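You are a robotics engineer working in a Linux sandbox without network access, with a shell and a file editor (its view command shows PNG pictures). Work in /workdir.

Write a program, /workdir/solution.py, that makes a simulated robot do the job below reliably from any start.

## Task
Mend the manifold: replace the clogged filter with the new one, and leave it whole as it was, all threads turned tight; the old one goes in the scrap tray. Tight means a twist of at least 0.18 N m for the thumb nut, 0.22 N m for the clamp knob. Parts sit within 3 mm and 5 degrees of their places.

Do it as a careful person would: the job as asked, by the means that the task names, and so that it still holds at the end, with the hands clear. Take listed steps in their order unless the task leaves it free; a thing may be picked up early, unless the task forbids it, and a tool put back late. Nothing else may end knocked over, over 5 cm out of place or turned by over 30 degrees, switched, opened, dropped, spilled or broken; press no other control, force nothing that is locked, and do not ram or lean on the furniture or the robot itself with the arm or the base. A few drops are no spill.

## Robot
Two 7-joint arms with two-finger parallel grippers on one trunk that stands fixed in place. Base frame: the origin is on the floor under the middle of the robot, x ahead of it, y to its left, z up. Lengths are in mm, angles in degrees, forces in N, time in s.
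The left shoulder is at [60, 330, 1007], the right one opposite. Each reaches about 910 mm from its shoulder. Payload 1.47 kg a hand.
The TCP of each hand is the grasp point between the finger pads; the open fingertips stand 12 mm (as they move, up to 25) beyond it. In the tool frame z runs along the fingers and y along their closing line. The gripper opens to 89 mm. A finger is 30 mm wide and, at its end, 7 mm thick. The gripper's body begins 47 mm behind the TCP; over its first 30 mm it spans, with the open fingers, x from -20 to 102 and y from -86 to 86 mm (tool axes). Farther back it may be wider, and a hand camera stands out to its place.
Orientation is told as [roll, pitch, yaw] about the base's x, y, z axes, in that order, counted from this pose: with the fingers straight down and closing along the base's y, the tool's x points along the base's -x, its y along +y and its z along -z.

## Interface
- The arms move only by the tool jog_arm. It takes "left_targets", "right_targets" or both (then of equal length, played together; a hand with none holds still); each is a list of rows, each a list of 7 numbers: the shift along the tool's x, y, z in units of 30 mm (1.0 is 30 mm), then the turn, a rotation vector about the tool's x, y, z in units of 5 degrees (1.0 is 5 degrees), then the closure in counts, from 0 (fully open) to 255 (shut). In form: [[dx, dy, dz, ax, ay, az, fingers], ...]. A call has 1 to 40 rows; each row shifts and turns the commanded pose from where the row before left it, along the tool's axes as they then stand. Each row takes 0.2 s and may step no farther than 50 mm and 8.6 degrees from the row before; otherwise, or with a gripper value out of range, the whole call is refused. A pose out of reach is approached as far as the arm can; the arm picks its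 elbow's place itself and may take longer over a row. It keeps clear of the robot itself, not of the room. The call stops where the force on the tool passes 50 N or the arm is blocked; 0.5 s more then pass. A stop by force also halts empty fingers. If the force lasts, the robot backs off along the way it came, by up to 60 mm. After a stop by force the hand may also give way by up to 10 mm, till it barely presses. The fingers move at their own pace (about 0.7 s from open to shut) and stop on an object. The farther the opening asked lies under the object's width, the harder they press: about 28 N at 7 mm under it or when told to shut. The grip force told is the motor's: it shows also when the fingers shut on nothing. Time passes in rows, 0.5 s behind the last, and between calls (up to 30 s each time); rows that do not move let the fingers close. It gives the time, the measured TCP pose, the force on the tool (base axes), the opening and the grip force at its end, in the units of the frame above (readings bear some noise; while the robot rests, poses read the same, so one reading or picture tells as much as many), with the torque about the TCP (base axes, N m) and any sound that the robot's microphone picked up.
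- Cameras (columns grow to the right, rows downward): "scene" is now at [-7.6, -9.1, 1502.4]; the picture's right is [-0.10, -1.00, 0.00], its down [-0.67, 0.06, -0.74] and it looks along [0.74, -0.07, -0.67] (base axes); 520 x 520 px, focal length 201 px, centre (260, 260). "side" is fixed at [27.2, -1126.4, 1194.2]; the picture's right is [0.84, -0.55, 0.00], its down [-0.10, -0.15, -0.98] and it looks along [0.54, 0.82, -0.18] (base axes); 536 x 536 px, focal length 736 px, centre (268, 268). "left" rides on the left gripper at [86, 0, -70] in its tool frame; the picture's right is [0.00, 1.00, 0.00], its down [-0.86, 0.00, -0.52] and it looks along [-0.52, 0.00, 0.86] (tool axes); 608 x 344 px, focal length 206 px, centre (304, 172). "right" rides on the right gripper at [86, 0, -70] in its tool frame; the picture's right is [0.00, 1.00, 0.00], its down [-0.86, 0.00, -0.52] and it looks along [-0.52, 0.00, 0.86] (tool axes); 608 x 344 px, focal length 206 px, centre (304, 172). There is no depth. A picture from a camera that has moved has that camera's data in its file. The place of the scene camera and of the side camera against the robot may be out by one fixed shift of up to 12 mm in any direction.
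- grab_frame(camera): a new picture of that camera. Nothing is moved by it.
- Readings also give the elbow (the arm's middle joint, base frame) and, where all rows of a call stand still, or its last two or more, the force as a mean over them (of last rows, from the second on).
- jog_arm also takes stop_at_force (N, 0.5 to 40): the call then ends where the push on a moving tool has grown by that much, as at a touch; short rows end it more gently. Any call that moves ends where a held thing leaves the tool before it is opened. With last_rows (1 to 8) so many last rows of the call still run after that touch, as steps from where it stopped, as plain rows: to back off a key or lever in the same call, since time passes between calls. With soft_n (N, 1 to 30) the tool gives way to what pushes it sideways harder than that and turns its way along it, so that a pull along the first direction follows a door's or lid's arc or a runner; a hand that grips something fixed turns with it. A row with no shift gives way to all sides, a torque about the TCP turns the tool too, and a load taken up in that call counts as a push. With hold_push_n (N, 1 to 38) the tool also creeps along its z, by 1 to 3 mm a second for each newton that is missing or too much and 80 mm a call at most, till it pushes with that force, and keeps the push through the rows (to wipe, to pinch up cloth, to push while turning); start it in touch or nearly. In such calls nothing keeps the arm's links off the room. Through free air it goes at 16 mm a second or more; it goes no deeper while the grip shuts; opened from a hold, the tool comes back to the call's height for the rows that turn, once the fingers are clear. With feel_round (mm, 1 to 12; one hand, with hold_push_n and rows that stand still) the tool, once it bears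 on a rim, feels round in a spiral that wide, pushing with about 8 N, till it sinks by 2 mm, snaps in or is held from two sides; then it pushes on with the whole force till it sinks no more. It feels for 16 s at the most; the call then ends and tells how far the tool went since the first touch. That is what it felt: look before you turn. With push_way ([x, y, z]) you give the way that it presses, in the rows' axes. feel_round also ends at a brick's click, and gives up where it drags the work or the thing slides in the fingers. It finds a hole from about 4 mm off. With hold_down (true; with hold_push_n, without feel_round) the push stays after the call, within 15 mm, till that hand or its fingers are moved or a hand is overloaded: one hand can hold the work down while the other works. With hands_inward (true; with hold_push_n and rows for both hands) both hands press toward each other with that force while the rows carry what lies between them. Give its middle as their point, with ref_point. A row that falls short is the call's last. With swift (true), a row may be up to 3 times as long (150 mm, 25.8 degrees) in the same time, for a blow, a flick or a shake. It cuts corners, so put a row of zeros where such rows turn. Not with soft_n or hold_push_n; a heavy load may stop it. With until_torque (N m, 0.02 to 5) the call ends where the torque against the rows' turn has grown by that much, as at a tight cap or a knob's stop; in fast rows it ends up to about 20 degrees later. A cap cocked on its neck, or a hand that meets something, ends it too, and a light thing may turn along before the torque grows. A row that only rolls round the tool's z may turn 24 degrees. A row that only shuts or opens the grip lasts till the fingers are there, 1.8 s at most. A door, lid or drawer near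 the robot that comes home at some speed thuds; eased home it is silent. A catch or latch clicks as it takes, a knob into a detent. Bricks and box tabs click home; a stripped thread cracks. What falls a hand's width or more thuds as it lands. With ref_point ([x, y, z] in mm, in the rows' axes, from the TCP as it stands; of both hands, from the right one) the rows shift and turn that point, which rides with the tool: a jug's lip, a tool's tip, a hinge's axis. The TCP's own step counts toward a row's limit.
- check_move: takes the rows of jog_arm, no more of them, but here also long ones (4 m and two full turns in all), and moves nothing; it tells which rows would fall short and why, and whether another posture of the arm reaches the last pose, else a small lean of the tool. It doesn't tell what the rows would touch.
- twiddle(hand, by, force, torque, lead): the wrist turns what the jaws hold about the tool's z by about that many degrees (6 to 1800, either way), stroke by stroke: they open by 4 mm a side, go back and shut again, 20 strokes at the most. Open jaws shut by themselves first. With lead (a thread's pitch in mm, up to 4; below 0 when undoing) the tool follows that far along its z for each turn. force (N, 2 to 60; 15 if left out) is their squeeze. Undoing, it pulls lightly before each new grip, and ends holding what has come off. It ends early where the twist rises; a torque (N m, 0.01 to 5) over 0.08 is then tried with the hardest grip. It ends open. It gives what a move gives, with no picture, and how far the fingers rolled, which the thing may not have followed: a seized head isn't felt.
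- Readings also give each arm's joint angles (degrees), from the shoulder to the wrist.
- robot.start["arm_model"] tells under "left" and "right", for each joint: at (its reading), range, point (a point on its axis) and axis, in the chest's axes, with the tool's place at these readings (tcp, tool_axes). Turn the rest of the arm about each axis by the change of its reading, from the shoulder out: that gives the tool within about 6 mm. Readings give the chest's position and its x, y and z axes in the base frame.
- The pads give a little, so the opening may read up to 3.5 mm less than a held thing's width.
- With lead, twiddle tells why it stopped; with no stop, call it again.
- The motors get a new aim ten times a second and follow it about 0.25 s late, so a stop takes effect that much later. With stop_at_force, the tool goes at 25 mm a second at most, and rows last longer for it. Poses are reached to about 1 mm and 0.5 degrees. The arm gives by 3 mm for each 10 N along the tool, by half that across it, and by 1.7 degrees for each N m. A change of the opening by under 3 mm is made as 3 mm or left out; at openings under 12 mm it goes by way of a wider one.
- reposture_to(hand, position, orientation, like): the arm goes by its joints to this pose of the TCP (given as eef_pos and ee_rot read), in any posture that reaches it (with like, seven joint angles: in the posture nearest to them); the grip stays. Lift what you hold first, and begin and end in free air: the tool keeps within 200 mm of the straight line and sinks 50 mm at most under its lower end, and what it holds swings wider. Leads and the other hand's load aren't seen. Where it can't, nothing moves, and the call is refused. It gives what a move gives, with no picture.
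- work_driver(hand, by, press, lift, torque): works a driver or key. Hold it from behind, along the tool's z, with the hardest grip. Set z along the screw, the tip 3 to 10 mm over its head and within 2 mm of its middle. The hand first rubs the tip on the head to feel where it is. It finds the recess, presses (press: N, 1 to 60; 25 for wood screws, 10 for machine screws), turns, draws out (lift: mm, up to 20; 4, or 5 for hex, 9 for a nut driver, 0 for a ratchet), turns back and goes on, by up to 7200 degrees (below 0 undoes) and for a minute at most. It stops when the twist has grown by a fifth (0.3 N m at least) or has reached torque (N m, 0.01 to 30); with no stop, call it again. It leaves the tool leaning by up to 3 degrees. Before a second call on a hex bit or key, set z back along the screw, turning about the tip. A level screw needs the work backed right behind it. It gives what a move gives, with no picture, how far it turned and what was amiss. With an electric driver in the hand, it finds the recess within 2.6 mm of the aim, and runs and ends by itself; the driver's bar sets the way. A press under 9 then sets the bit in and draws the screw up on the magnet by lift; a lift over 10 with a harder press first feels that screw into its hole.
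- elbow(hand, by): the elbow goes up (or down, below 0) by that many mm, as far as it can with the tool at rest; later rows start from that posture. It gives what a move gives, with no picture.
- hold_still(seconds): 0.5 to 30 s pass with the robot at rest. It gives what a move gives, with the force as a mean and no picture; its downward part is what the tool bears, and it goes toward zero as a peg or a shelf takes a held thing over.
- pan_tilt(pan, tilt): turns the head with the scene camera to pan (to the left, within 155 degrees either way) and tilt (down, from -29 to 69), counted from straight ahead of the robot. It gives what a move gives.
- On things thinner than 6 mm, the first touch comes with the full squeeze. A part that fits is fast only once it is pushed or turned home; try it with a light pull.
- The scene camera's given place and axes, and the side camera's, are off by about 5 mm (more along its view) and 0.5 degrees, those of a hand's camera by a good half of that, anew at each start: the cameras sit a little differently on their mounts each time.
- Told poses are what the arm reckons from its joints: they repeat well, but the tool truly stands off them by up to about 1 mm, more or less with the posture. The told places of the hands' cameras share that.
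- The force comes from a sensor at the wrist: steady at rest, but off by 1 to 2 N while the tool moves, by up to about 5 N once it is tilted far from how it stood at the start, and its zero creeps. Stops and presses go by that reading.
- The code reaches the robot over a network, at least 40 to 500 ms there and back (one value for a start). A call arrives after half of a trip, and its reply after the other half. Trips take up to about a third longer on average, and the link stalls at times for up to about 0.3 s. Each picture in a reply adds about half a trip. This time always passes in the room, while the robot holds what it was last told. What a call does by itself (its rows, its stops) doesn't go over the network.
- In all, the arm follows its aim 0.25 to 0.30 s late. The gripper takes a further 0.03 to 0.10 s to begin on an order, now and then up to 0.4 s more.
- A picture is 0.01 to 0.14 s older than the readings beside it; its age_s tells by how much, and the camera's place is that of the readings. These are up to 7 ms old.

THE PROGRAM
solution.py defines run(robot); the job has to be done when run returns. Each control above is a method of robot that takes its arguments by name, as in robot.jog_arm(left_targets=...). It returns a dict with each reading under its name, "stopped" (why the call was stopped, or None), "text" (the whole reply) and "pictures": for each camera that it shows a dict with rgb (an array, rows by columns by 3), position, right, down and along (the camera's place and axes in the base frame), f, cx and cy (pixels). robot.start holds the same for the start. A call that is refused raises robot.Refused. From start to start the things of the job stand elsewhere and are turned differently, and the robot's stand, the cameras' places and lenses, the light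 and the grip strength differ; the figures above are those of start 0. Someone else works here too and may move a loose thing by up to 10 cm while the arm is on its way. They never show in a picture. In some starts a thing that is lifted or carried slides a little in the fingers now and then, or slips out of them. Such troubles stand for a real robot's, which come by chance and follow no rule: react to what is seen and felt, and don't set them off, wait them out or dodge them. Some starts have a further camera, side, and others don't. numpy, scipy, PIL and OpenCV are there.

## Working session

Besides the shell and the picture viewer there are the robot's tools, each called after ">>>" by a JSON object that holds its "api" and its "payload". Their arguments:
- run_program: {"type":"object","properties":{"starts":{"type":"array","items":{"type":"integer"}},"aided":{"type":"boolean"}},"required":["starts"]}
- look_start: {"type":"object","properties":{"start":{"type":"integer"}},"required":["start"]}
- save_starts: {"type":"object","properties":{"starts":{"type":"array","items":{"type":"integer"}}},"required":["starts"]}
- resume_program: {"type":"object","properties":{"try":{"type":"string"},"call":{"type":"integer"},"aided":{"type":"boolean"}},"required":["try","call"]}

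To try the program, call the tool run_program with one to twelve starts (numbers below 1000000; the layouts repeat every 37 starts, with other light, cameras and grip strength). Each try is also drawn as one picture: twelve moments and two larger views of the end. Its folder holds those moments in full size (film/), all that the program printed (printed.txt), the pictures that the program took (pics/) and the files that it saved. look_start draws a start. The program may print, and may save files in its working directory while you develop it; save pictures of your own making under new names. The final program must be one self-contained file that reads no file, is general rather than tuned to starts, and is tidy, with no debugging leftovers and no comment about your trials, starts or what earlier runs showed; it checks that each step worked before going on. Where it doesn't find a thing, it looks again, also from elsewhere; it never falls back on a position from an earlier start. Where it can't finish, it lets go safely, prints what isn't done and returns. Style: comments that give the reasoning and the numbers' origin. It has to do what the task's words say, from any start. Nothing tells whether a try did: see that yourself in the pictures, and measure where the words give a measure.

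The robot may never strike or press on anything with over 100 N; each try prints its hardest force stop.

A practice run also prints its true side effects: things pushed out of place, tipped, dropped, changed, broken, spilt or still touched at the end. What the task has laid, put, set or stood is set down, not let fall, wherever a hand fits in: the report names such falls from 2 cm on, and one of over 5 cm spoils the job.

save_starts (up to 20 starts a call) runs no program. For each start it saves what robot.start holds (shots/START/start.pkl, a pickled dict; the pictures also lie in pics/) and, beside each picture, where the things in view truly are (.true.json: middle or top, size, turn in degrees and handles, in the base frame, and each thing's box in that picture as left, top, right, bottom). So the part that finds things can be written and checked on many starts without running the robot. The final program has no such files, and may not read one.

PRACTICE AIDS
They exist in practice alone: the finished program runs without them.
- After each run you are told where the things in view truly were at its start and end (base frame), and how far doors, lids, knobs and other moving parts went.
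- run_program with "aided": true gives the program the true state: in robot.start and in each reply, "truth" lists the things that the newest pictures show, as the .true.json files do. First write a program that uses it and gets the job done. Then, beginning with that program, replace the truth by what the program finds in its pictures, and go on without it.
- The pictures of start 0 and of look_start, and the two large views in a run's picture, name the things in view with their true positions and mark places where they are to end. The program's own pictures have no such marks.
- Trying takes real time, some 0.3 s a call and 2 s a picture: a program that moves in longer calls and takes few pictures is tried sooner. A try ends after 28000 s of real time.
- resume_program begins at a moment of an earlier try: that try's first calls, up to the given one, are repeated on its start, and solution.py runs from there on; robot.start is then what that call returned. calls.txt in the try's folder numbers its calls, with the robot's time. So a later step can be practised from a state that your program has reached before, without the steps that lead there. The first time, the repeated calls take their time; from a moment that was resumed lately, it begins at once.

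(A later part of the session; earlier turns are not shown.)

```bash
cd /workdir; cat dev/hook.py; cat dev/lv.py; cat dev/t4.py; cat dev/drop.py; cat src_v1/c_hand.py | sed -n 1,199p
```

```text
# ======== development tracing ========
import pickle as _pk, traceback as _tb, time as _time
_T = {"t": 0.0, "truth": None, "stack": [], "n": 0, "known": {}}
_LOG, _VIEWS = [], []
def _fmt(x):
    if isinstance(x, Part): return x.name
    if isinstance(x, Hand): return x.name
    if isinstance(x, View): return f"view{x.index}"
    if isinstance(x, (float, np.floating)): return f"{x:.2f}"
    if isinstance(x, np.ndarray): return "[" + " ".join(f"{v:.2f}" for v in x.ravel()[:6]) + "]"
    if isinstance(x, (tuple, list)): return "(" + ",".join(_fmt(v) for v in x[:6]) + ")"
    if callable(x): return "fn"
    return str(x)
def _log(s): _LOG.append(f"{_T['t']:7.1f} #{_T['n']:<4d}" + " " * len(_T["stack"]) + s)
class _Robot:
    def __init__(s, r): s.r = r; s.start = r.start; s.Refused = r.Refused
    def __getattr__(s, k):
        def call(**a):
            rep = getattr(s.r, k)(**a); _T["n"] += 1
            _T["t"] = rep.get("time_s", _T["t"])
            if k == "grab_frame":
                _T["pic"] = rep["pictures"][a["camera"]]; _T["truth"] = rep.get("truth")
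                for t in rep.get("truth") or []:
                    c = np.array(t.get("centre", t.get("top"))); o = _T["known"].get(t["name"])
                    if o is None or np.abs(o[0] - c).max() > 0.5 or o[1] != t.get("tilt"): _log(f"  TRUTH {t['name']} {c.tolist()} tilt {t.get('tilt')}")
                    _T["known"][t["name"]] = c, t.get("tilt")
            if rep.get("stopped") and "as much as was asked" not in rep["stopped"] and "amount asked" not in rep["stopped"]: _log(f"  STOP {rep.get('stopped')}")
            for ln in rep.get("text", "").split("\n"):
                if any(w in ln.lower() for w in ("sound", "heard", "thud", "crack", "click", "microph")): _log("  SOUND " + ln[:200])
            return rep
        return call
def _wrap(owner, name, after=None):
    f = getattr(owner, name)
    def g(*a, **k):
        head = name + "(" + ",".join([_fmt(x) for x in a if not isinstance(x, Job)] + [f"{q}={_fmt(v)}" for q, v in k.items()]) + ")"
        if owner is Job: _log("> " + head)
        _T["stack"].append(name + ":" + "/".join(x.name for x in a if isinstance(x, Part)))
        try: r = f(*a, **k)
        except Exception as e:
            _T["stack"].pop(); _log(f"! {head} {type(e).__name__} {e}"); raise
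        _T["stack"].pop()
        extra = after(*a) if after else ""
        if owner is not Job or r is not None or extra: _log(("< " + name if owner is Job else head) + f" = {_fmt(r)} {extra}")
        return r
    setattr(owner, name, g)
def _state(h, *a): return f"err {_fmt(h.p - h.pose.p)} z {h.p[2]:.1f} yaw {h.pose.yaw:.0f} F {_fmt(h.force)} M {h.twist:.3f} w {h.opening}"
for _n in ("go", "roll", "grip"): _wrap(Hand, _n, _state)
for _n in [n for n in vars(Job) if not n.startswith("_") and n not in ("on_post", "clearance", "leaflet_gap", "choose", "ways", "post_ways", "rest", "travel", "view_of", "calibrate", "survey", "work", "find", "notice")]: _wrap(Job, _n)
_wrap(Job, "calibrate", lambda j, h: f"post {_fmt(j.post)} cam {_fmt(h.camera_error)}")
_wrap(Job, "survey", lambda j: f"post {_fmt(j.post)} tray {_fmt(j.tray)} leaflet {_fmt(j.leaflet)} edge {_fmt(j.edge)}")
_init = View.__init__
def _vinit(s, picture, hand):
    _init(s, picture, hand); s.index = len(_VIEWS)
    _VIEWS.append(dict(pic=picture, p=hand.p, R=hand.R, hand=hand.name, opening=hand.opening, at=hand.camera_at, axes=hand.camera_axes, err=hand.camera_error.copy(),
                       truth=_T["truth"], stack=list(_T["stack"]), held=hand.held and (hand.held.part.name, hand.held.foot, hand.held.lean), t=_T["t"], call=_T["n"], matches=[],
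                       post=None if _T["job"].post is None else _T["job"].post.copy()))
    _log(f"view{s.index} {hand.name}")
View.__init__ = _vinit
_match = match
def match(view, part, place, span, directions=LEVEL):
    r = _match(view, part, place, span, directions)
    _VIEWS[view.index]["matches"].append((part.name, tuple(place), span, directions, r[0], tuple(r[1])))
    if r[0] > 0.45 or span < 13 and "notice" not in str(_T["stack"]) and _T["stack"][-1].split(":")[0] != "sight": _log(f"  match view{view.index} {part.name} {r[0]:.2f} at {_fmt(r[1].foot)} axis {_fmt(r[1].axis)} moved {_fmt(r[1].foot - place.foot)}")
    return r
_jinit = Job.__init__
def _ji(s, robot): _T["job"] = s; _jinit(s, robot)
Job.__init__ = _ji
_run = run
def run(robot):
    t0 = _time.process_time()
    try: _run(_Robot(robot))
    except Exception: print(_tb.format_exc()[-900:])
    finally:
        open("trace.txt", "w").write("\n".join(_LOG) + "\n"); _pk.dump(_VIEWS, open("views.pkl", "wb"))
        print(f"t {_T['t']} calls {_T['n']} views {len(_VIEWS)} cpu {_time.process_time() - t0:.0f}")
import numpy as np, cv2, pickle, time, sys
exec(open('/workdir/dev/sol.py').read())
np.set_printoptions(precision=2,suppress=True,linewidth=170)
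PARTS={p.name:p for p in (KNOB,BOWL,WASHER,NUT,DISC,OLD_FILTER,NEW_FILTER)}
class H: pass
def load(run): return pickle.load(open(f'/workdir/runs/{run}/views.pkl','rb'))
def mk(v,err=None):
    h=H(); h.p,h.R,h.opening,h.camera_at,h.camera_axes=v['p'],v['R'],v['opening'],v['at'],v['axes']; h.camera_error=v['err'] if err is None else err
    return View(v['pic'],h)
def true(v,name):
    for t in v['truth'] or []:
        if t['name']==name: return t
exec(open('/workdir/dev/lv.py').read())
if 'def fit' not in open('/workdir/dev/sol.py').read(): exec(open('/workdir/dev/fit.py').read())
rng=np.random.default_rng(0); cases=[]
for run in sys.argv[1:]:
  run=run.split('/')[-1]; V=load(run); seen=set()
  for i,v in enumerate(V[:-1]):
    if v['held'] or not v['truth']: continue
    for t in v['truth']:
        if t['name'] in PARTS and 'centre' in t and t['name'] not in seen:
            c=np.array(t['centre'],float); ok=lambda v: np.linalg.norm(v['p']+70*v['R'][:,2]-c)<4
            if ok(v) and ok(V[i+1]) and apart(c,v['post'])>10:
                seen.add(t['name']); part=PARTS[t['name']]; t0=time.time()
                l,pl=fit([mk(v),mk(V[i+1])],part,c+rng.uniform(-1,1,3)*[8,8,8],20)
                print(run[9:],i,part.name,f"l {l:.2f} ({getattr(fit,'other',0):.2f}) tilt {np.degrees(np.arccos(pl.axis[2])):.0f} true {t['tilt']} err",(middle(part,pl)-c).round(1),f"{time.time()-t0:.1f}s")

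# ==== drop experiment ====
_rng = np.random.default_rng()
def _truth_of(job, name):
    for cam in ("scene",):
        for t in job.robot.grab_frame(camera=cam).get("truth") or []:
            if t["name"] == name: return t
def _drop(job, hand, wanted=()):
    part = hand.held.part
    spot = job.free_spot(hand, ())
    at = _rng.uniform(5, 110)
    way = unit((spot - job.post) * [1, 1, 0])
    hand.go(raised(hand.pose, 12))
    rows = []
    for i in range(5):
        s = hand.aim_R.T @ (35 * way) / 30
        rows.append([*map(float, s), 0, 0, 0, float(hand.closure if 35 * (i + 1) < at + 35 else max(hand.closure - 70, 0))])
    rep = job.robot.jog_arm(**{hand.name + "_targets": rows}); hand.read(rep); hand.take_stock(); hand.held = None
    hand.open_to(2 * part.radius + 20)
    job.robot.hold_still(seconds=3)
    t = None
    for k in range(3):
        v = job.view_of(hand, job.post + way * 80, 260, BEARINGS[4 * k:], LEANS[k:])
        t = next((t for t in _T["truth"] or [] if t["name"] == part.name), None) or _truth_of(job, part.name)
        if t: break
    if t is None:
        print(part.name, "LOST"); return True
    c = np.array(t["centre"], float)
    print(part.name, "at", int(at), "rel", (c - job.post).round().astype(int).tolist(), "tilt", t.get("tilt"))
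    job.loose[part] = Place(c - UP * part.height / 2, UP)
    for d, bs, ls in ((150, BEARINGS, LEANS), (70, [120, 105, 135, 90, 240], LEANS), (70, [210, 225, 195, 240, 180], LEANS)):
        try: job.view_of(hand, c, d, bs, ls)
        except Trouble as e: print(e)
    return True
def _work(job):
    job.survey(); job.calibrate(job.main)
    for part in (KNOB, WASHER, BOWL, NUT, DISC, OLD_FILTER):
        hand = job.take_off(part, job.post_ways(part))
        _drop(job, hand)
Job.work = _work
# ---------------------------------------------------------------------------------------
# Moving

# A pose of the tool. Its fingers always close along a level line: from straight down it is
# leant (camera side up, if positive) and then turned about the vertical.
Pose = namedtuple("Pose", "p yaw lean")
# A part in the fingers: its foot in the tool's axes, and the lean at which it is upright.
Held = namedtuple("Held", "part foot lean")
DOWN = np.diag([-1.0, 1.0, -1.0])

# The wrist's bearing is counted from the direction shoulder to tool. At 180 the camera is on
# the far side and the last joint in its middle; 45 to 315 keeps that joint off its stops.
BEARINGS = sorted(range(45, 316, 15), key=lambda bearing: abs(bearing - 180))
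LEANS = (0, 10, 20, 30, 40)


def attitude(yaw, lean):
    return Rotation.from_euler("yz", [lean, yaw], degrees=True).as_matrix() @ DOWN


def between(a, b, share):
    return Pose(*(u + (v - u) * share for u, v in zip(a, b)))


def sweep(a, b):
    """How far the hand's outline moves between two poses; it lies about 115 mm out."""
    return np.linalg.norm(b.p - a.p) + 2 * np.hypot(b.yaw - a.yaw, b.lean - a.lean)


def raised(pose, by):
    return pose._replace(p=pose.p + by * UP)


def fingertip(opening):
    """How far the fingertips stand beyond the TCP: 12 mm when open and 25 at the most,
    as they swing on 55 mm links."""
    return np.sqrt(55 ** 2 - (opening / 2 - 8.9) ** 2) - 30


def hull(opening):
    """Points, at most 25 mm apart, on the hand's outline in the tool's axes."""
    tip, inner = fingertip(opening), opening / 2
    fingers = [(x, side * (inner + y), z) for x in (-15, 0, 15) for side in (1, -1)
               for y, z in ((0, tip), (8, tip), (16, 0), (28, -22), (42, -47))]
    body = [(x, y, -47) for x in np.linspace(-20, 102, 6) for y in np.linspace(-45, 45, 5)]
    wrist = [(x, y, z) for x in (-50, 105) for y in (-45, -22, 0, 22, 45) for z in (-95, -140)]
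    return np.array(fingers + body + wrist, float)


class Hand:
    """One arm with its gripper and camera."""

    def __init__(self, robot, name):
        self.robot, self.name = robot, name
        self.side = 1 if name == "left" else -1
        self.shoulder = np.add(robot.start["chest position"], [60, 330 * self.side, 0])
        self.held, self.closure = None, 0.0
        self.read(robot.start)
        self.take_stock(near=0.0)
        picture = robot.start["pictures"][name]
        self.camera_at = self.R.T @ (picture["position"] - self.p)
        self.camera_axes = self.R.T @ np.column_stack([picture[k] for k in ("right", "down", "along")])
        self.camera_error = np.zeros(6)

    def read(self, reply):
        self.p = np.array(reply[self.name + "_eef_pos"], float)
        self.R = Rotation.from_euler("xyz", reply[self.name + "_ee_rot"], degrees=True).as_matrix() @ DOWN
        self.opening = reply[self.name + "_opening"]
        self.force = np.array(reply[self.name + "_ft_force"], float)
        self.twist = reply[self.name + "_moment"][2]

    def take_stock(self, near=None):
        """Count on from the measured pose, as the robot does after a stop. Of the yaws that
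        are whole turns apart, take the one in the wrist's range, or the one nearest to near."""
        self.aim_p, self.aim_R = self.p, self.R
        near = self.yaw_for(self.p, 180) if near is None else near
        yaw = near + (np.degrees(np.arctan2(-self.R[0, 1], self.R[1, 1])) - near + 180) % 360 - 180
        self.pose = Pose(self.p, yaw, np.degrees(np.arctan2(self.R[2, 0], -self.R[2, 2])))

    def look(self):
        return View(self.robot.grab_frame(camera=self.name)["pictures"][self.name], self)

    # Poses

    def yaw_for(self, point, bearing):
        way = point - self.shoulder
        return np.degrees(np.arctan2(way[1], way[0])) + self.side * bearing

    def stretch(self, pose):
        """Distance from the shoulder to the wrist's middle, which lies 247 mm behind the TCP
        and 76 mm off the tool's axis. The arm is straight at 649 mm."""
        z = attitude(pose.yaw, pose.lean)[:, 2]
        way = self.shoulder - pose.p + 247 * z
        return np.hypot(way @ z, np.linalg.norm(np.cross(way, z)) - 76)

    def reaches(self, pose):
        bearing = self.side * (pose.yaw - self.yaw_for(pose.p, 0))
        return self.stretch(pose) < 645 and 30 < bearing < 330

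    def aimed(self, point, distance, bearing, lean, aside=0):
        """The pose whose z axis points at this point from this distance."""
        yaw = self.yaw_for(point, bearing)
        return Pose(point - attitude(yaw, lean) @ [0, aside, distance], yaw, lean)

    def grasping(self, part, foot, bearing, lean):
        """The pose for taking an upright part: the middle of the bite lies on its axis."""
        point = foot + (part.height - part.bite / 2) * UP
        return self.aimed(point, fingertip(2 * part.radius) - part.bite / 2, bearing, lean)

    def carrying(self, foot, yaw):
        """The pose in which the held part stands upright with its foot at this point."""
        return Pose(foot - attitude(yaw, self.held.lean) @ self.held.foot, yaw, self.held.lean)

    def held_place(self):
        up = attitude(0, self.held.lean)[2]
        return Place(self.p + self.R @ self.held.foot, self.R @ up)

    def points(self, pose, opening):
        """Points on the outline of the hand and of what it holds, in the base frame."""
        points = hull(opening)
        if self.held:
            part, foot, lean = self.held
            rim = part.radius * np.array([heading(angle) for angle in range(0, 360, 45)])
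            points = np.vstack([points, *(foot + (rim + h * UP) @ attitude(0, lean)
                                          for h in np.linspace(0, part.height, 4))])
        return pose.p + points @ attitude(pose.yaw, pose.lean).T

    # Motions

    def play(self, steps, **options):
        """Run (shift, turn) steps in the tool's axes; True if nothing stopped them."""
        rows = [[float(v) for v in (*(shift / 30), *(turn / 5), self.closure)] for shift, turn in steps]
        rows.append([0.0] * 6 + [self.closure])       # a still row lets the arm settle
        for first in range(0, len(rows), 40):
            reply = self.robot.jog_arm(**{self.name + "_targets": rows[first:first + 40]}, **options)
            self.read(reply)
            if reply["stopped"]:
                self.take_stock()
                break
        # The fingers are told to shut 9 mm too far, so without the part they close in.
        if self.held and self.opening < 2 * self.held.part.radius - 5:
            self.held = None
            raise Dropped
        return not reply["stopped"]

    def go(self, pose, pace=35.0, touch=None, bound=False):
        """Move straight to the pose, by pace mm a row. With touch, stop at that force and
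        return False. bound says that the hand holds something that is fixed."""
        start = self.pose._replace(p=self.aim_p)
        count = int(max(1, np.ceil(np.linalg.norm(pose.p - start.p) / pace),
                        np.ceil(np.hypot(pose.yaw - start.yaw, pose.lean - start.lean) / 7.5)))
        steps = []
        for i in range(1, count + 1):
            p, yaw, lean = between(start, pose, i / count)
            R = attitude(yaw, lean)
            steps.append((self.aim_R.T @ (p - self.aim_p),
                          Rotation.from_matrix(self.aim_R.T @ R).as_rotvec(degrees=True)))
            self.aim_p, self.aim_R = p, R
        self.pose = pose
        if not self.play(steps, **({"stop_at_force": touch} if touch else {})):
            if touch:
                return False
            raise Trouble(f"the {self.name} arm was stopped on its way")
        if not bound:
            if np.linalg.norm(self.p - pose.p) > 5:
                self.take_stock()
                raise Trouble(f"the {self.name} arm fell short of a pose")
            # Rows are relative, so the reckoned aim drifts off the robot's own. Taking over
            # half of each miss removes the drift without chasing the 0.3 mm of scatter.
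            miss = Rotation.from_matrix(self.R @ self.aim_R.T).as_rotvec()
            self.aim_p = (self.aim_p + self.p) / 2
            self.aim_R = Rotation.from_rotvec(miss / 2).as_matrix() @ self.aim_R
        return True

    def roll(self, by, rise=0.0, pace=23.9, **options):
        """Turn the upright tool about its axis (anticlockwise from above, if positive) by pace
        degrees a row, rising as it goes; True if nothing stopped it."""
        count = int(np.ceil(abs(by) / pace))
        self.aim_p = self.aim_p - rise * self.aim_R[:, 2]
        self.aim_R = self.aim_R @ Rotation.from_euler("z", -by, degrees=True).as_matrix()
        self.pose = Pose(self.pose.p + rise * UP, self.pose.yaw + by, self.pose.lean)
        return self.play([(-rise / count * UP, -by / count * UP)] * count, **options)

    def open_to(self, opening):
        """Opening and counts are in line: 89.8 mm at 0, and 0.3545 mm less for each count."""
        self.held = None
        self.closure = float(np.clip((89.8 - opening) / 0.3545, 0, 255))
        self.play([])

    def grip(self, part, foot):
        """Close on an upright part; True if the fingers stopped at its width."""
        self.open_to(2 * part.radius - 9)
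        if abs(self.opening - 2 * part.radius) > 3:
            return False
        # Closing has centred the part between the fingers.
        self.held = Held(part, self.R.T @ (foot - self.p) * [1, 0, 1], self.pose.lean)
        return True
```

```bash
cd /workdir; ls runs/013_start0 runs/013_start0/film | head -50; cat runs/013_start0/trace.txt | head -120; tail -3 runs/013_start0/calls.txt
```

```text
runs/013_start0:
calls.txt
film
film.png
pics
printed.txt
solution.py
trace.txt
views.pkl

runs/013_start0/film:
00_0s.png
01_39s.png
02_80s.png
03_120s.png
04_171s.png
05_241s.png
06_299s.png
07_421s.png
08_585s.png
09_721s.png
10_846s.png
11_957s.png
    0.0 #0   > survey()
    5.0 #2    go(left,([500.10 280.10 1101.80],90.00,0.00)) = True err [0.20 0.20 -0.60] z 1101.2 yaw 90 F [-0.40 0.30 0.00] M 0.000 w 6.8
    9.7 #4    go(right,([500.10 -279.90 1101.80],-90.00,0.00)) = True err [0.30 -0.10 0.60] z 1102.4 yaw -90 F [0.20 0.10 0.20] M 0.000 w 5.6
   13.2 #5    go(left,([690.10 260.10 1071.80],180.00,31.00)) = True err [-0.30 -1.00 0.30] z 1072.1 yaw 180 F [-0.10 0.30 0.30] M -0.030 w 6.8
   13.2 #6      TRUTH bowl seal [690.0, -100.0, 782.0] tilt 0
   13.2 #6      TRUTH new filter [576.0, -181.0, 770.0] tilt 0
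   13.2 #6      TRUTH filter bowl [690.0, -100.0, 831.0] tilt 0
   13.2 #6      TRUTH fiber washer [690.0, -100.0, 880.0] tilt 0
   13.2 #6      TRUTH clamp knob [690.0, -100.0, 894.0] tilt 0
   13.2 #6      TRUTH scrap [745.0, 180.0, 744.0] tilt None
   13.2 #6      TRUTH scrap tray [745.0, 180.0, 755.0] tilt 0
   13.2 #6    view0 left
   17.0 #7    go(right,([690.10 -259.90 1071.80],-180.00,31.00)) = True err [-0.30 1.30 0.20] z 1072.0 yaw -180 F [0.10 -0.50 1.30] M 0.070 w 5.6
   17.0 #8      TRUTH leaflet [988.0, -203.0, 873.0] tilt 0
   17.0 #8    view1 right
   17.0 #8      match view0 clamp knob 0.63 at [695.13 -96.83 890.00] axis [0.00 0.00 1.00] moved [-2.87 -10.83 0.00]
   17.0 #8      match view0 clamp knob 0.48 at [706.60 54.12 890.00] axis [0.00 0.00 1.00] moved [-0.40 -18.88 0.00]
   17.0 #8      match view1 clamp knob 0.79 at [689.40 -101.66 890.00] axis [0.00 0.00 1.00] moved [0.40 2.34 0.00]
   17.0 #8      match view0 new filter 0.79 at [583.42 -178.24 748.00] axis [0.00 0.00 1.00] moved [-0.58 -2.24 0.00]
   17.0 #8   < survey = None post [689.40 -101.66 748.00] tray [749.60 178.90 752.00] leaflet ([890.51 -212.00 0.00],[1.00 0.05 0.00]) edge ([538.40 187.00 0.00],[1.00 -0.00 0.00])
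   17.0 #8   > calibrate(right)
   20.1 #10   go(left,([690.10 260.10 1071.80],180.00,31.00)) = True err [-0.30 0.20 0.40] z 1072.2 yaw 180 F [-0.10 0.20 0.40] M -0.020 w 6.8
   22.5 #11   go(left,([450.10 400.10 1051.80],180.00,0.00)) = True err [0.10 -0.40 0.40] z 1052.2 yaw 180 F [-0.20 0.00 -0.10] M 0.000 w 6.8
   24.4 #12   go(right,([645.70 -117.51 1014.69],-160.07,25)) = True err [-0.80 0.21 0.41] z 1015.1 yaw -160 F [-0.10 -0.10 0.70] M 0.020 w 61.6
   24.4 #13   view2 right
   24.4 #13     match view2 clamp knob 0.46 at [687.44 -97.17 890.00] axis [0.00 0.00 1.00] moved [-1.96 4.49 0.00]
   26.0 #14   go(right,([659.46 -64.65 972.96],-160.07,15)) = True err [0.04 0.15 0.04] z 973.0 yaw -160 F [0.10 -0.10 0.30] M 0.030 w 61.6
   26.0 #15   view3 right
   26.0 #15     match view3 clamp knob 0.86 at [689.89 -94.26 890.00] axis [0.00 0.00 1.00] moved [0.49 7.40 0.00]
   27.8 #16   go(right,([690.59 -143.03 970.76],-159.57,15)) = True err [0.11 0.03 0.64] z 971.4 yaw -160 F [0.20 0.10 0.80] M 0.010 w 61.6
   27.8 #17   view4 right
   27.8 #17     match view4 clamp knob 0.76 at [690.14 -98.46 887.81] axis [0.00 0.00 1.00] moved [0.70 -3.02 0.00]
   32.3 #18   go(right,([688.41 -97.41 955.46],-279.69,0)) = True err [-0.01 -0.09 0.44] z 955.9 yaw -280 F [-0.20 0.00 0.00] M 0.010 w 61.6
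   33.4 #19   go(right,([688.41 -97.41 940.46],-279.69,0)) = True err [-0.41 0.51 -0.46] z 940.0 yaw -280 F [0.10 0.30 -0.10] M 0.000 w 61.6
   33.4 #20   view5 right
   33.4 #20     match view5 clamp knob 0.92 at [691.97 -100.79 883.46] axis [0.00 0.00 1.00] moved [3.56 -3.38 0.00]
   34.8 #21   go(right,([688.41 -97.41 954.71],-279.69,0)) = True err [-0.21 0.01 0.29] z 955.0 yaw -280 F [0.20 0.30 0.10] M 0.000 w 61.6
   38.9 #22   go(right,([689.35 -100.05 954.71],-159.93,0)) = True err [0.05 -0.45 -0.41] z 954.3 yaw -160 F [0.10 0.30 -0.10] M -0.010 w 61.6
   40.0 #23   go(right,([689.35 -100.05 939.71],-159.93,0)) = True err [-0.25 -0.35 0.39] z 940.1 yaw -160 F [0.10 0.00 0.00] M 0.010 w 61.6
   40.0 #24   view6 right
   40.0 #24     match view6 clamp knob 0.86 at [689.77 -99.83 882.71] axis [0.00 0.00 1.00] moved [0.42 0.21 0.00]
   41.4 #25   go(right,([689.35 -100.05 953.17],-159.93,0)) = True err [0.15 0.05 0.33] z 953.5 yaw -160 F [0.10 0.00 0.00] M 0.000 w 61.6
   45.7 #26   go(right,([689.50 -99.83 953.17],-39.92,0)) = True err [-0.30 -0.17 0.23] z 953.4 yaw -40 F [0.20 0.10 0.80] M -0.010 w 61.6
   46.7 #27   go(right,([689.50 -99.83 938.17],-39.92,0)) = True err [0.10 -0.47 -0.07] z 938.1 yaw -40 F [0.20 0.50 0.20] M 0.010 w 61.6
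   46.7 #28   view7 right
   46.7 #28     match view7 clamp knob 0.95 at [690.19 -99.52 881.17] axis [0.00 0.00 1.00] moved [0.70 0.31 0.00]
   49.4 #30   go(right,([689.74 -99.65 937.41],-39.91,0)) = True err [0.16 0.15 -0.31] z 937.1 yaw -40 F [0.20 0.30 0.10] M 0.020 w 13.7
   52.7 #31   go(right,([689.74 -99.65 923.41],-39.91,0),pace=0.70,touch=3) = False err [0.00 0.00 0.00] z 931.3 yaw -40 F [0.00 0.10 0.50] M 0.000 w 13.7
   53.8 #32   go(right,([689.74 -99.65 937.41],-39.91,0)) = True err [0.16 -0.15 -0.01] z 937.4 yaw -40 F [-0.10 0.10 0.10] M 0.000 w 13.7
   53.8 #32  < calibrate = None post [689.71 -99.66 739.33] cam [2.10 -0.20 0.07 0.22 0.24 0.23]
   53.8 #32  > calibrate(left)
   56.5 #34   go(right,([689.74 -99.65 999.33],-39.91,0)) = True err [-0.34 -0.45 -0.03] z 999.3 yaw -40 F [0.40 0.20 0.10] M 0.000 w 13.7
   61.3 #35   go(right,([450.10 -399.90 1051.80],-180.00,0.00)) = True err [0.80 -0.40 -0.20] z 1051.6 yaw -180 F [0.10 0.50 0.00] M 0.010 w 13.7
   65.2 #36   go(left,([651.31 -73.45 1006.02],145.68,25)) = True err [1.29 0.35 0.68] z 1006.7 yaw 146 F [-0.10 -0.10 0.20] M 0.010 w 61.2
   65.2 #37   view8 left
   65.2 #37     match view8 clamp knob 0.46 at [691.46 -104.70 881.33] axis [0.00 0.00 1.00] moved [1.75 -5.04 0.00]
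   66.9 #38   go(left,([702.25 -53.74 964.28],145.68,15)) = True err [0.05 -0.26 0.32] z 964.6 yaw 146 F [-0.40 0.00 0.10] M 0.010 w 61.2
   66.9 #39   view9 left
   66.9 #39     match view9 clamp knob 0.46 at [690.90 -104.98 881.33] axis [0.00 0.00 1.00] moved [1.19 -5.32 0.00]
   68.7 #40   go(left,([651.52 -128.07 964.28],145.68,15)) = True err [0.08 0.27 0.72] z 965.0 yaw 146 F [-0.20 0.10 0.00] M 0.000 w 61.2
   68.7 #41   view10 left
   68.7 #41     match view10 clamp knob 0.92 at [691.27 -103.55 881.33] axis [0.00 0.00 1.00] moved [1.56 -3.89 0.00]
   68.7 #41  < calibrate = None post [689.71 -99.66 739.33] cam [-1.02 2.26 -2.10 -0.14 -0.07 -0.04]
   68.7 #41  > bring(clamp knob,fn,fn)
   68.7 #41   > take_off(clamp knob,((right,0),(right,10),(right,20),(right,30),(right,40)))
   70.2 #42    go(left,([651.52 -128.07 994.33],145.68,15)) = True err [0.48 0.17 0.77] z 995.1 yaw 146 F [-0.10 0.10 0.00] M 0.000 w 61.2
   74.5 #43    go(left,([450.10 400.10 1051.80],180.00,0.00)) = True err [1.40 0.10 1.90] z 1053.7 yaw 180 F [0.00 0.20 -0.10] M 0.010 w 61.2
   78.6 #44    go(right,([689.71 -99.66 938.39],-294.91,0)) = True err [0.19 0.46 0.01] z 938.4 yaw -295 F [0.10 0.10 0.20] M 0.010 w 13.7
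   82.0 #46    go(right,([689.71 -99.66 917.39],-294.91,0),pace=4,touch=6) = True err [0.39 0.26 -0.39] z 917.0 yaw -295 F [0.30 0.20 0.10] M 0.020 w 51.6
   83.0 #47    go(right,([689.71 -99.66 915.39],-294.91,0)) = True err [0.59 0.06 0.81] z 916.2 yaw -295 F [0.10 0.10 0.10] M 0.010 w 51.6
   83.0 #47    > unscrew(right,clamp knob)
   84.1 #48     go(right,([689.71 -99.66 915.39],-294.91,0)) = True err [-0.71 0.36 0.11] z 915.5 yaw -295 F [0.20 -0.10 0.10] M 0.000 w 51.6
   85.8 #49     grip(right,clamp knob,[689.71 -99.66 881.33]) = True err [0.09 -0.24 0.21] z 915.6 yaw -295 F [-2.40 -0.30 0.30] M 0.000 w 38.0
   89.0 #50     roll(right,270,0.75) = True err [0.19 0.16 0.56] z 916.7 yaw -25 F [3.40 0.80 0.20] M -0.020 w 38.0
   93.4 #52     roll(right,-270) = True err [-0.21 0.36 0.66] z 916.8 yaw -295 F [0.10 0.20 0.10] M 0.010 w 49.1
   94.5 #53     go(right,([689.71 -99.66 916.14],-294.91,0)) = True err [-0.31 0.36 0.46] z 916.6 yaw -295 F [0.20 0.00 0.10] M 0.010 w 49.1
   96.2 #54     grip(right,clamp knob,[689.71 -99.66 882.08]) = True err [0.09 0.16 0.66] z 916.8 yaw -295 F [0.20 0.00 0.10] M 0.010 w 38.0
   99.5 #55     roll(right,270,0.75) = True err [0.39 0.06 0.71] z 917.6 yaw -25 F [0.10 0.10 0.20] M 0.040 w 38.0
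  103.8 #57     roll(right,-270) = True err [0.39 -0.24 0.71] z 917.6 yaw -295 F [0.20 -0.50 -0.20] M 0.010 w 49.1
  104.9 #58     go(right,([689.71 -99.66 916.89],-294.91,0)) = True err [-0.01 0.26 1.01] z 917.9 yaw -295 F [-0.10 -0.20 -0.10] M 0.010 w 49.7
  106.6 #59     grip(right,clamp knob,[689.71 -99.66 882.83]) = True err [0.29 0.16 0.61] z 917.5 yaw -295 F [0.00 -0.20 0.20] M 0.010 w 38.0
  109.9 #60     roll(right,270,0.75) = True err [0.49 -0.04 0.96] z 918.6 yaw -25 F [0.20 0.20 0.40] M 0.040 w 38.0
  114.2 #62     roll(right,-270) = True err [0.39 -0.24 0.76] z 918.4 yaw -295 F [-0.10 -0.10 0.00] M 0.020 w 49.7
  115.3 #63     go(right,([689.71 -99.66 917.64],-294.91,0)) = True err [0.39 -0.24 0.86] z 918.5 yaw -295 F [-0.10 -0.10 0.00] M 0.020 w 49.7
  116.4 #64     grip(right,clamp knob,[689.71 -99.66 883.58]) = True err [0.19 -0.14 0.86] z 918.5 yaw -295 F [-0.80 0.00 0.60] M 0.020 w 38.0
  119.7 #65     roll(right,270,0.75) = True err [-0.01 0.06 1.41] z 919.8 yaw -25 F [0.10 -0.10 0.40] M 0.040 w 38.0
  124.1 #67     roll(right,-270) = True err [-0.01 -0.34 0.81] z 919.2 yaw -295 F [0.20 0.30 0.10] M 0.010 w 49.7
  125.2 #68     go(right,([689.71 -99.66 918.39],-294.91,0)) = True err [0.19 -0.54 0.91] z 919.3 yaw -295 F [0.20 0.20 0.20] M 0.010 w 49.7
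  126.2 #69     grip(right,clamp knob,[689.71 -99.66 884.33]) = True err [0.39 0.06 1.01] z 919.4 yaw -295 F [1.50 -0.10 0.70] M 0.020 w 38.0
  129.5 #70     roll(right,270,0.75) = True err [0.69 -0.04 1.56] z 920.7 yaw -25 F [-1.30 -0.60 0.30] M 0.030 w 38.0
  133.9 #72     roll(right,-270) = True err [-0.31 -0.24 1.36] z 920.5 yaw -295 F [0.20 0.30 0.20] M 0.010 w 49.7
  135.0 #73     go(right,([689.71 -99.66 919.14],-294.91,0)) = True err [-0.21 0.46 0.56] z 919.7 yaw -295 F [-0.10 0.10 0.20] M 0.000 w 49.7
  136.8 #74     grip(right,clamp knob,[689.71 -99.66 885.08]) = True err [0.49 0.36 0.76] z 919.9 yaw -295 F [0.20 0.00 0.60] M 0.020 w 38.0
  140.1 #75     roll(right,270,0.75) = True err [0.59 -0.24 1.11] z 921.0 yaw -25 F [4.40 0.60 0.40] M -0.020 w 38.0
  144.9 #77     roll(right,-270) = True err [0.09 -0.24 0.81] z 920.7 yaw -295 F [0.10 0.00 0.00] M 0.010 w 49.1
  146.0 #78     go(right,([689.71 -99.66 919.89],-294.91,0)) = True err [0.09 -0.14 0.91] z 920.8 yaw -295 F [0.10 0.20 0.10] M 0.020 w 49.1
  147.8 #79     grip(right,clamp knob,[689.71 -99.66 885.83]) = True err [0.19 -0.24 1.01] z 920.9 yaw -295 F [0.10 0.00 0.40] M 0.010 w 38.0
  151.1 #80     roll(right,270,0.75) = True err [0.19 0.06 1.36] z 922.0 yaw -25 F [-0.70 -0.20 0.20] M 0.010 w 38.0
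  151.1 #80     > comes_up(right,0.10)
  152.2 #81      go(right,([689.71 -99.66 926.00],-24.91,0),bound=True) = True err [0.19 0.06 -3.90] z 922.1 yaw -25 F [0.60 0.70 -9.90] M 0.040 w 38.0
  153.3 #82      go(right,([689.71 -99.66 922.00],-24.91,0),bound=True) = True err [0.19 0.06 0.00] z 922.0 yaw -25 F [-2.20 -0.40 -4.60] M 0.030 w 38.0
  153.3 #82     < comes_up = False 
  158.1 #84     roll(right,-270) = True err [0.19 -0.14 0.40] z 922.4 yaw -295 F [-0.10 0.00 0.20] M 0.020 w 49.7
  159.2 #85     go(right,([689.71 -99.66 920.64],-294.91,0)) = True err [0.29 -0.14 1.16] z 921.8 yaw -295 F [-0.10 0.10 0.40] M 0.020 w 49.7
  160.8 #86     grip(right,clamp knob,[689.71 -99.66 886.58]) = True err [0.19 -0.14 1.26] z 921.9 yaw -295 F [0.10 0.30 0.40] M 0.020 w 38.0
  164.1 #87     roll(right,270,0.75) = True err [0.39 0.26 1.41] z 922.8 yaw -25 F [0.20 -0.20 0.50] M 0.040 w 38.0
  164.1 #87     > comes_up(right,0.40)
  165.2 #88      go(right,([689.71 -99.66 926.80],-24.91,0),bound=True) = True err [0.39 0.16 -4.00] z 922.8 yaw -25 F [4.90 1.40 -5.90] M 0.050 w 38.0
  166.2 #89      go(right,([689.71 -99.66 922.80],-24.91,0),bound=True) = True err [0.39 0.26 0.00] z 922.8 yaw -25 F [0.50 0.10 -2.60] M 0.040 w 38.0
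  166.2 #89     < comes_up = False 
  170.6 #91     roll(right,-270) = True err [-0.51 -0.34 0.20] z 923.0 yaw -295 F [0.00 0.20 0.40] M 0.010 w 49.7
  171.7 #92     go(right,([689.71 -99.66 921.39],-294.91,0)) = True err [-0.41 0.26 0.51] z 921.9 yaw -295 F [-0.10 0.10 0.20] M 0.000 w 49.7
  173.3 #93     grip(right,clamp knob,[689.71 -99.66 887.33]) = True err [0.39 0.06 0.91] z 922.3 yaw -295 F [-1.70 -0.70 0.60] M -0.020 w 38.0
  176.6 #94     roll(right,270,0.75) = True err [0.09 0.16 0.66] z 922.8 yaw -25 F [0.10 0.10 0.30] M 0.010 w 38.0
  176.6 #94     > comes_up(right,0.20)
  177.7 #95      go(right,([689.71 -99.66 926.80],-24.91,0),bound=True) = True err [-0.01 -0.04 1.30] z 928.1 yaw -25 F [0.00 0.00 -0.10] M 0.020 w 38.0
  177.7 #95     < comes_up = True 
  177.7 #95    < unscrew = True 
  177.7 #96      TRUTH clamp knob [690.0, -100.0, 906.0] tilt 0
  177.7 #96    view11 right
505 950.7 s grab_frame
506 952.1 s jog_arm
507 957.4 s jog_arm
```

```bash
cd /workdir; grep -n "put_on_post" runs/013_start0/trace.txt | head -20; awk 'NR>=120' runs/013_start0/trace.txt | grep -v "roll(\|TRUTH" | cut -c1-170 | sed -n 1,75p
```

```text
424:  470.3 #259  > put_on_post(right)
442:  497.0 #269  < put_on_post = True 
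473:  520.5 #286  > put_on_post(right)
491:  542.7 #296  < put_on_post = True 
521:  566.2 #313  > put_on_post(right)
583:  694.0 #370  < put_on_post = True 
613:  720.6 #387  > put_on_post(right)
630:  746.0 #396  < put_on_post = True 
660:  769.1 #413  > put_on_post(right)
677:  782.6 #421  < put_on_post = True 
705:  807.2 #438  > put_on_post(right)
777:  950.5 #505  < put_on_post = True 
  177.7 #96    view11 right
  177.7 #96    > seen_in_hand(view11)
  177.7 #96       match view11 clamp knob 0.90 at [689.34 -99.53 893.92] axis [0.00 -0.00 1.00] moved [0.00 -0.00 0.79]
  177.7 #96    < seen_in_hand = 0.79 
  179.4 #97    go(right,([690.02 -99.81 937.30],-24.91,0),pace=4,touch=15) = True err [-0.42 -0.29 0.30] z 937.6 yaw -25 F [0.00 0.10 -0.30] M 0.010 w 38.0
  179.4 #97   < take_off = right 
  179.4 #97   > park(right,((right,0),(right,10),(right,20),(right,30),(right,40)))
  179.4 #97    > free_spot(right,((right,0),(right,10),(right,20),(right,30),(right,40)))
  179.4 #97    < free_spot = [659.71 -249.66 739.33] 
  179.4 #97    > hover(right,[659.71 -249.66 739.33])
  180.6 #98     go(right,([690.02 -99.81 954.30],-24.91,0)) = True err [-0.42 0.41 0.40] z 954.7 yaw -25 F [0.10 0.20 0.00] M 0.010 w 38.0
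  182.6 #99     go(right,([659.98 -249.87 954.30],-37.38,0)) = True err [-0.38 0.07 0.90] z 955.2 yaw -37 F [-0.30 0.00 -0.40] M 0.020 w 38.0
  184.5 #100    go(right,([659.98 -249.87 804.30],-37.38,0)) = True err [-0.28 -0.43 0.40] z 804.7 yaw -37 F [0.10 0.20 0.20] M 0.010 w 38.0
  184.5 #100   < hover = True 
  184.5 #100   > check_grip(right)
  184.5 #101    view12 right
  184.5 #101    > seen_in_hand(view12)
  184.5 #101       match view12 clamp knob 0.92 at [659.44 -250.18 770.43] axis [-0.00 0.00 1.00] moved [-0.00 0.00 0.70]
  184.5 #101    < seen_in_hand = 0.70 
  184.5 #101   < check_grip = view12 
  184.5 #101   > lower(right,[659.71 -249.66 739.33],7)
  186.7 #102    go(right,([659.98 -249.87 781.30],-37.38,0),pace=5,touch=6) = True err [0.22 -0.13 0.30] z 781.6 yaw -37 F [0.20 0.10 0.00] M 0.010 w 38.0
  189.8 #103    go(right,([659.98 -249.87 767.30],-37.38,0),pace=0.80,touch=3) = False err [0.00 0.00 0.00] z 774.6 yaw -37 F [0.10 0.20 0.70] M 0.010 w 38.0
  189.8 #103   < lower = True 
  189.8 #103   > let_go(right,40)
  192.6 #105    go(right,([660.50 -249.60 814.60],-37.40,0.00),pace=10) = True err [-0.50 -0.60 0.10] z 814.7 yaw -37 F [-0.10 0.10 0.10] M 0.010 w 51.2
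  192.6 #106   view13 right
  192.6 #106     match view13 clamp knob 0.94 at [661.55 -248.67 739.33] axis [0.00 0.00 1.00] moved [1.35 0.77 0.00]
  192.6 #106  < park = True 
  192.6 #106 > bring(fiber washer,fn,fn)
  192.6 #106  > take_off(fiber washer,((right,0),(right,10),(right,20),(right,30),(right,40)))
  194.6 #107   go(right,([660.50 -249.60 949.60],-37.40,0.00)) = True err [-0.50 0.00 0.00] z 949.6 yaw -37 F [-0.20 0.10 0.40] M 0.010 w 51.6
  198.9 #108   go(right,([689.71 -99.66 949.60],-159.91,0)) = True err [-0.21 0.16 -0.30] z 949.3 yaw -160 F [0.00 0.00 0.00] M 0.010 w 51.2
  200.1 #109   go(right,([689.71 -99.66 927.29],-159.91,0)) = True err [-0.31 0.36 0.41] z 927.7 yaw -160 F [0.20 0.70 0.50] M 0.020 w 51.2
  203.3 #111   go(right,([689.71 -99.66 904.79],-159.91,0),pace=4,touch=6) = True err [-0.01 -0.24 -0.29] z 904.5 yaw -160 F [0.20 0.00 0.50] M 0.010 w 36.4
  204.4 #112   go(right,([689.71 -99.66 902.79],-159.91,0)) = True err [-0.01 -0.24 0.01] z 902.8 yaw -160 F [0.20 0.30 0.50] M 0.020 w 36.4
  206.0 #113   grip(right,fiber washer,[689.71 -99.66 877.33]) = True err [-0.21 -0.14 0.41] z 903.2 yaw -160 F [-0.30 0.00 2.40] M 0.020 w 21.6
  206.0 #114   view14 right
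  206.0 #114   > seen_in_hand(view14)
  206.0 #114      match view14 fiber washer 0.51 at [689.73 -99.72 877.85] axis [-0.01 -0.00 1.00] moved [-0.00 -0.00 0.52]
  206.0 #114   < seen_in_hand = 0.52 
  208.6 #115   go(right,([689.65 -99.68 928.20],-159.91,0),pace=4,touch=15) = True err [0.55 -0.12 -0.30] z 927.9 yaw -160 F [0.00 -0.20 0.20] M 0.010 w 21.6
  208.6 #115  < take_off = right 
  208.6 #115  > park(right,((right,0),(right,10),(right,20),(right,30),(right,40)))
  208.6 #115   > free_spot(right,((right,0),(right,10),(right,20),(right,30),(right,40)))
  208.6 #115   < free_spot = [749.71 -239.66 739.33] 
  208.6 #115   > hover(right,[749.71 -239.66 739.33])
  209.7 #116    go(right,([689.65 -99.68 945.20],-159.91,0)) = True err [-0.05 -0.02 -0.40] z 944.8 yaw -160 F [-0.10 -0.10 0.40] M 0.010 w 21.6
  211.6 #117    go(right,([749.65 -239.69 945.20],-157.54,0)) = True err [-0.15 -0.01 -0.00] z 945.2 yaw -158 F [0.00 0.00 0.20] M 0.010 w 21.6
  213.6 #118    go(right,([749.65 -239.69 795.20],-157.54,0)) = True err [0.45 -0.11 0.10] z 795.3 yaw -158 F [0.20 0.10 0.30] M 0.000 w 21.6
  213.6 #118   < hover = True 
  213.6 #118   > check_grip(right)
  213.6 #119    view15 right
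  213.6 #119    > seen_in_hand(view15)
  213.6 #119       match view15 fiber washer 0.71 at [750.20 -239.76 770.04] axis [-0.00 -0.00 1.00] moved [-0.00 -0.00 0.61]
  213.6 #119    < seen_in_hand = 0.61 
  213.6 #119   < check_grip = view15 
  213.6 #119   > lower(right,[749.71 -239.66 739.33],7)
  215.8 #120    go(right,([749.65 -239.69 772.20],-157.54,0),pace=5,touch=6) = True err [0.75 -0.31 0.30] z 772.5 yaw -158 F [0.20 -0.10 0.40] M 0.010 w 21.6
  219.2 #121    go(right,([749.65 -239.69 758.20],-157.54,0),pace=0.80,touch=3) = False err [0.00 0.00 0.00] z 765.1 yaw -158 F [0.30 -0.10 0.80] M 0.010 w 21.6
  219.2 #121   < lower = True 
  219.2 #121   > let_go(right,28.50)
  221.7 #123    go(right,([750.60 -240.00 793.60],-157.70,0.20),pace=10) = True err [-0.70 0.20 0.50] z 794.1 yaw -158 F [0.10 0.10 0.70] M 0.010 w 35.6
  221.7 #124   view16 right
  221.7 #124     match view16 fiber washer 0.95 at [750.56 -240.05 739.33] axis [0.00 0.00 1.00] moved [-0.18 -0.11 0.00]
  221.7 #124  < park = True 
  221.7 #124 > bring(filter bowl,fn,fn)
  221.7 #124  > take_off(filter bowl,((right,0),(right,10),(right,20),(right,30),(right,40)))
  224.1 #125   go(right,([750.60 -240.00 943.60],-157.70,0.20)) = True err [0.30 0.50 -0.20] z 943.4 yaw -158 F [0.00 -0.20 0.40] M 0.010 w 35.6
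  225.9 #126   go(right,([689.71 -99.66 943.60],-159.91,0)) = True err [0.09 0.66 -0.90] z 942.7 yaw -160 F [0.00 0.00 0.30] M 0.000 w 35.6
  227.0 #127   go(right,([689.71 -99.66 924.76],-159.91,0)) = True err [0.39 0.06 -0.36] z 924.4 yaw -160 F [0.40 0.20 0.10] M 0.010 w 35.6
  231.8 #129   go(right,([689.71 -99.66 869.76],-159.91,0),pace=4,touch=6) = True err [-0.01 -0.04 -0.06] z 869.7 yaw -160 F [0.30 0.00 0.20] M 0.020 w 64.4
  232.9 #130   go(right,([689.71 -99.66 867.76],-159.91,0)) = True err [-0.01 -0.14 -0.16] z 867.6 yaw -160 F [0.10 -0.10 0.30] M 0.010 w 64.4
  234.0 #131   grip(right,filter bowl,[689.71 -99.66 783.33]) = True err [-0.01 0.16 0.14] z 867.9 yaw -160 F [0.00 0.60 0.60] M 0.020 w 50.8
  234.0 #132   view17 right
```

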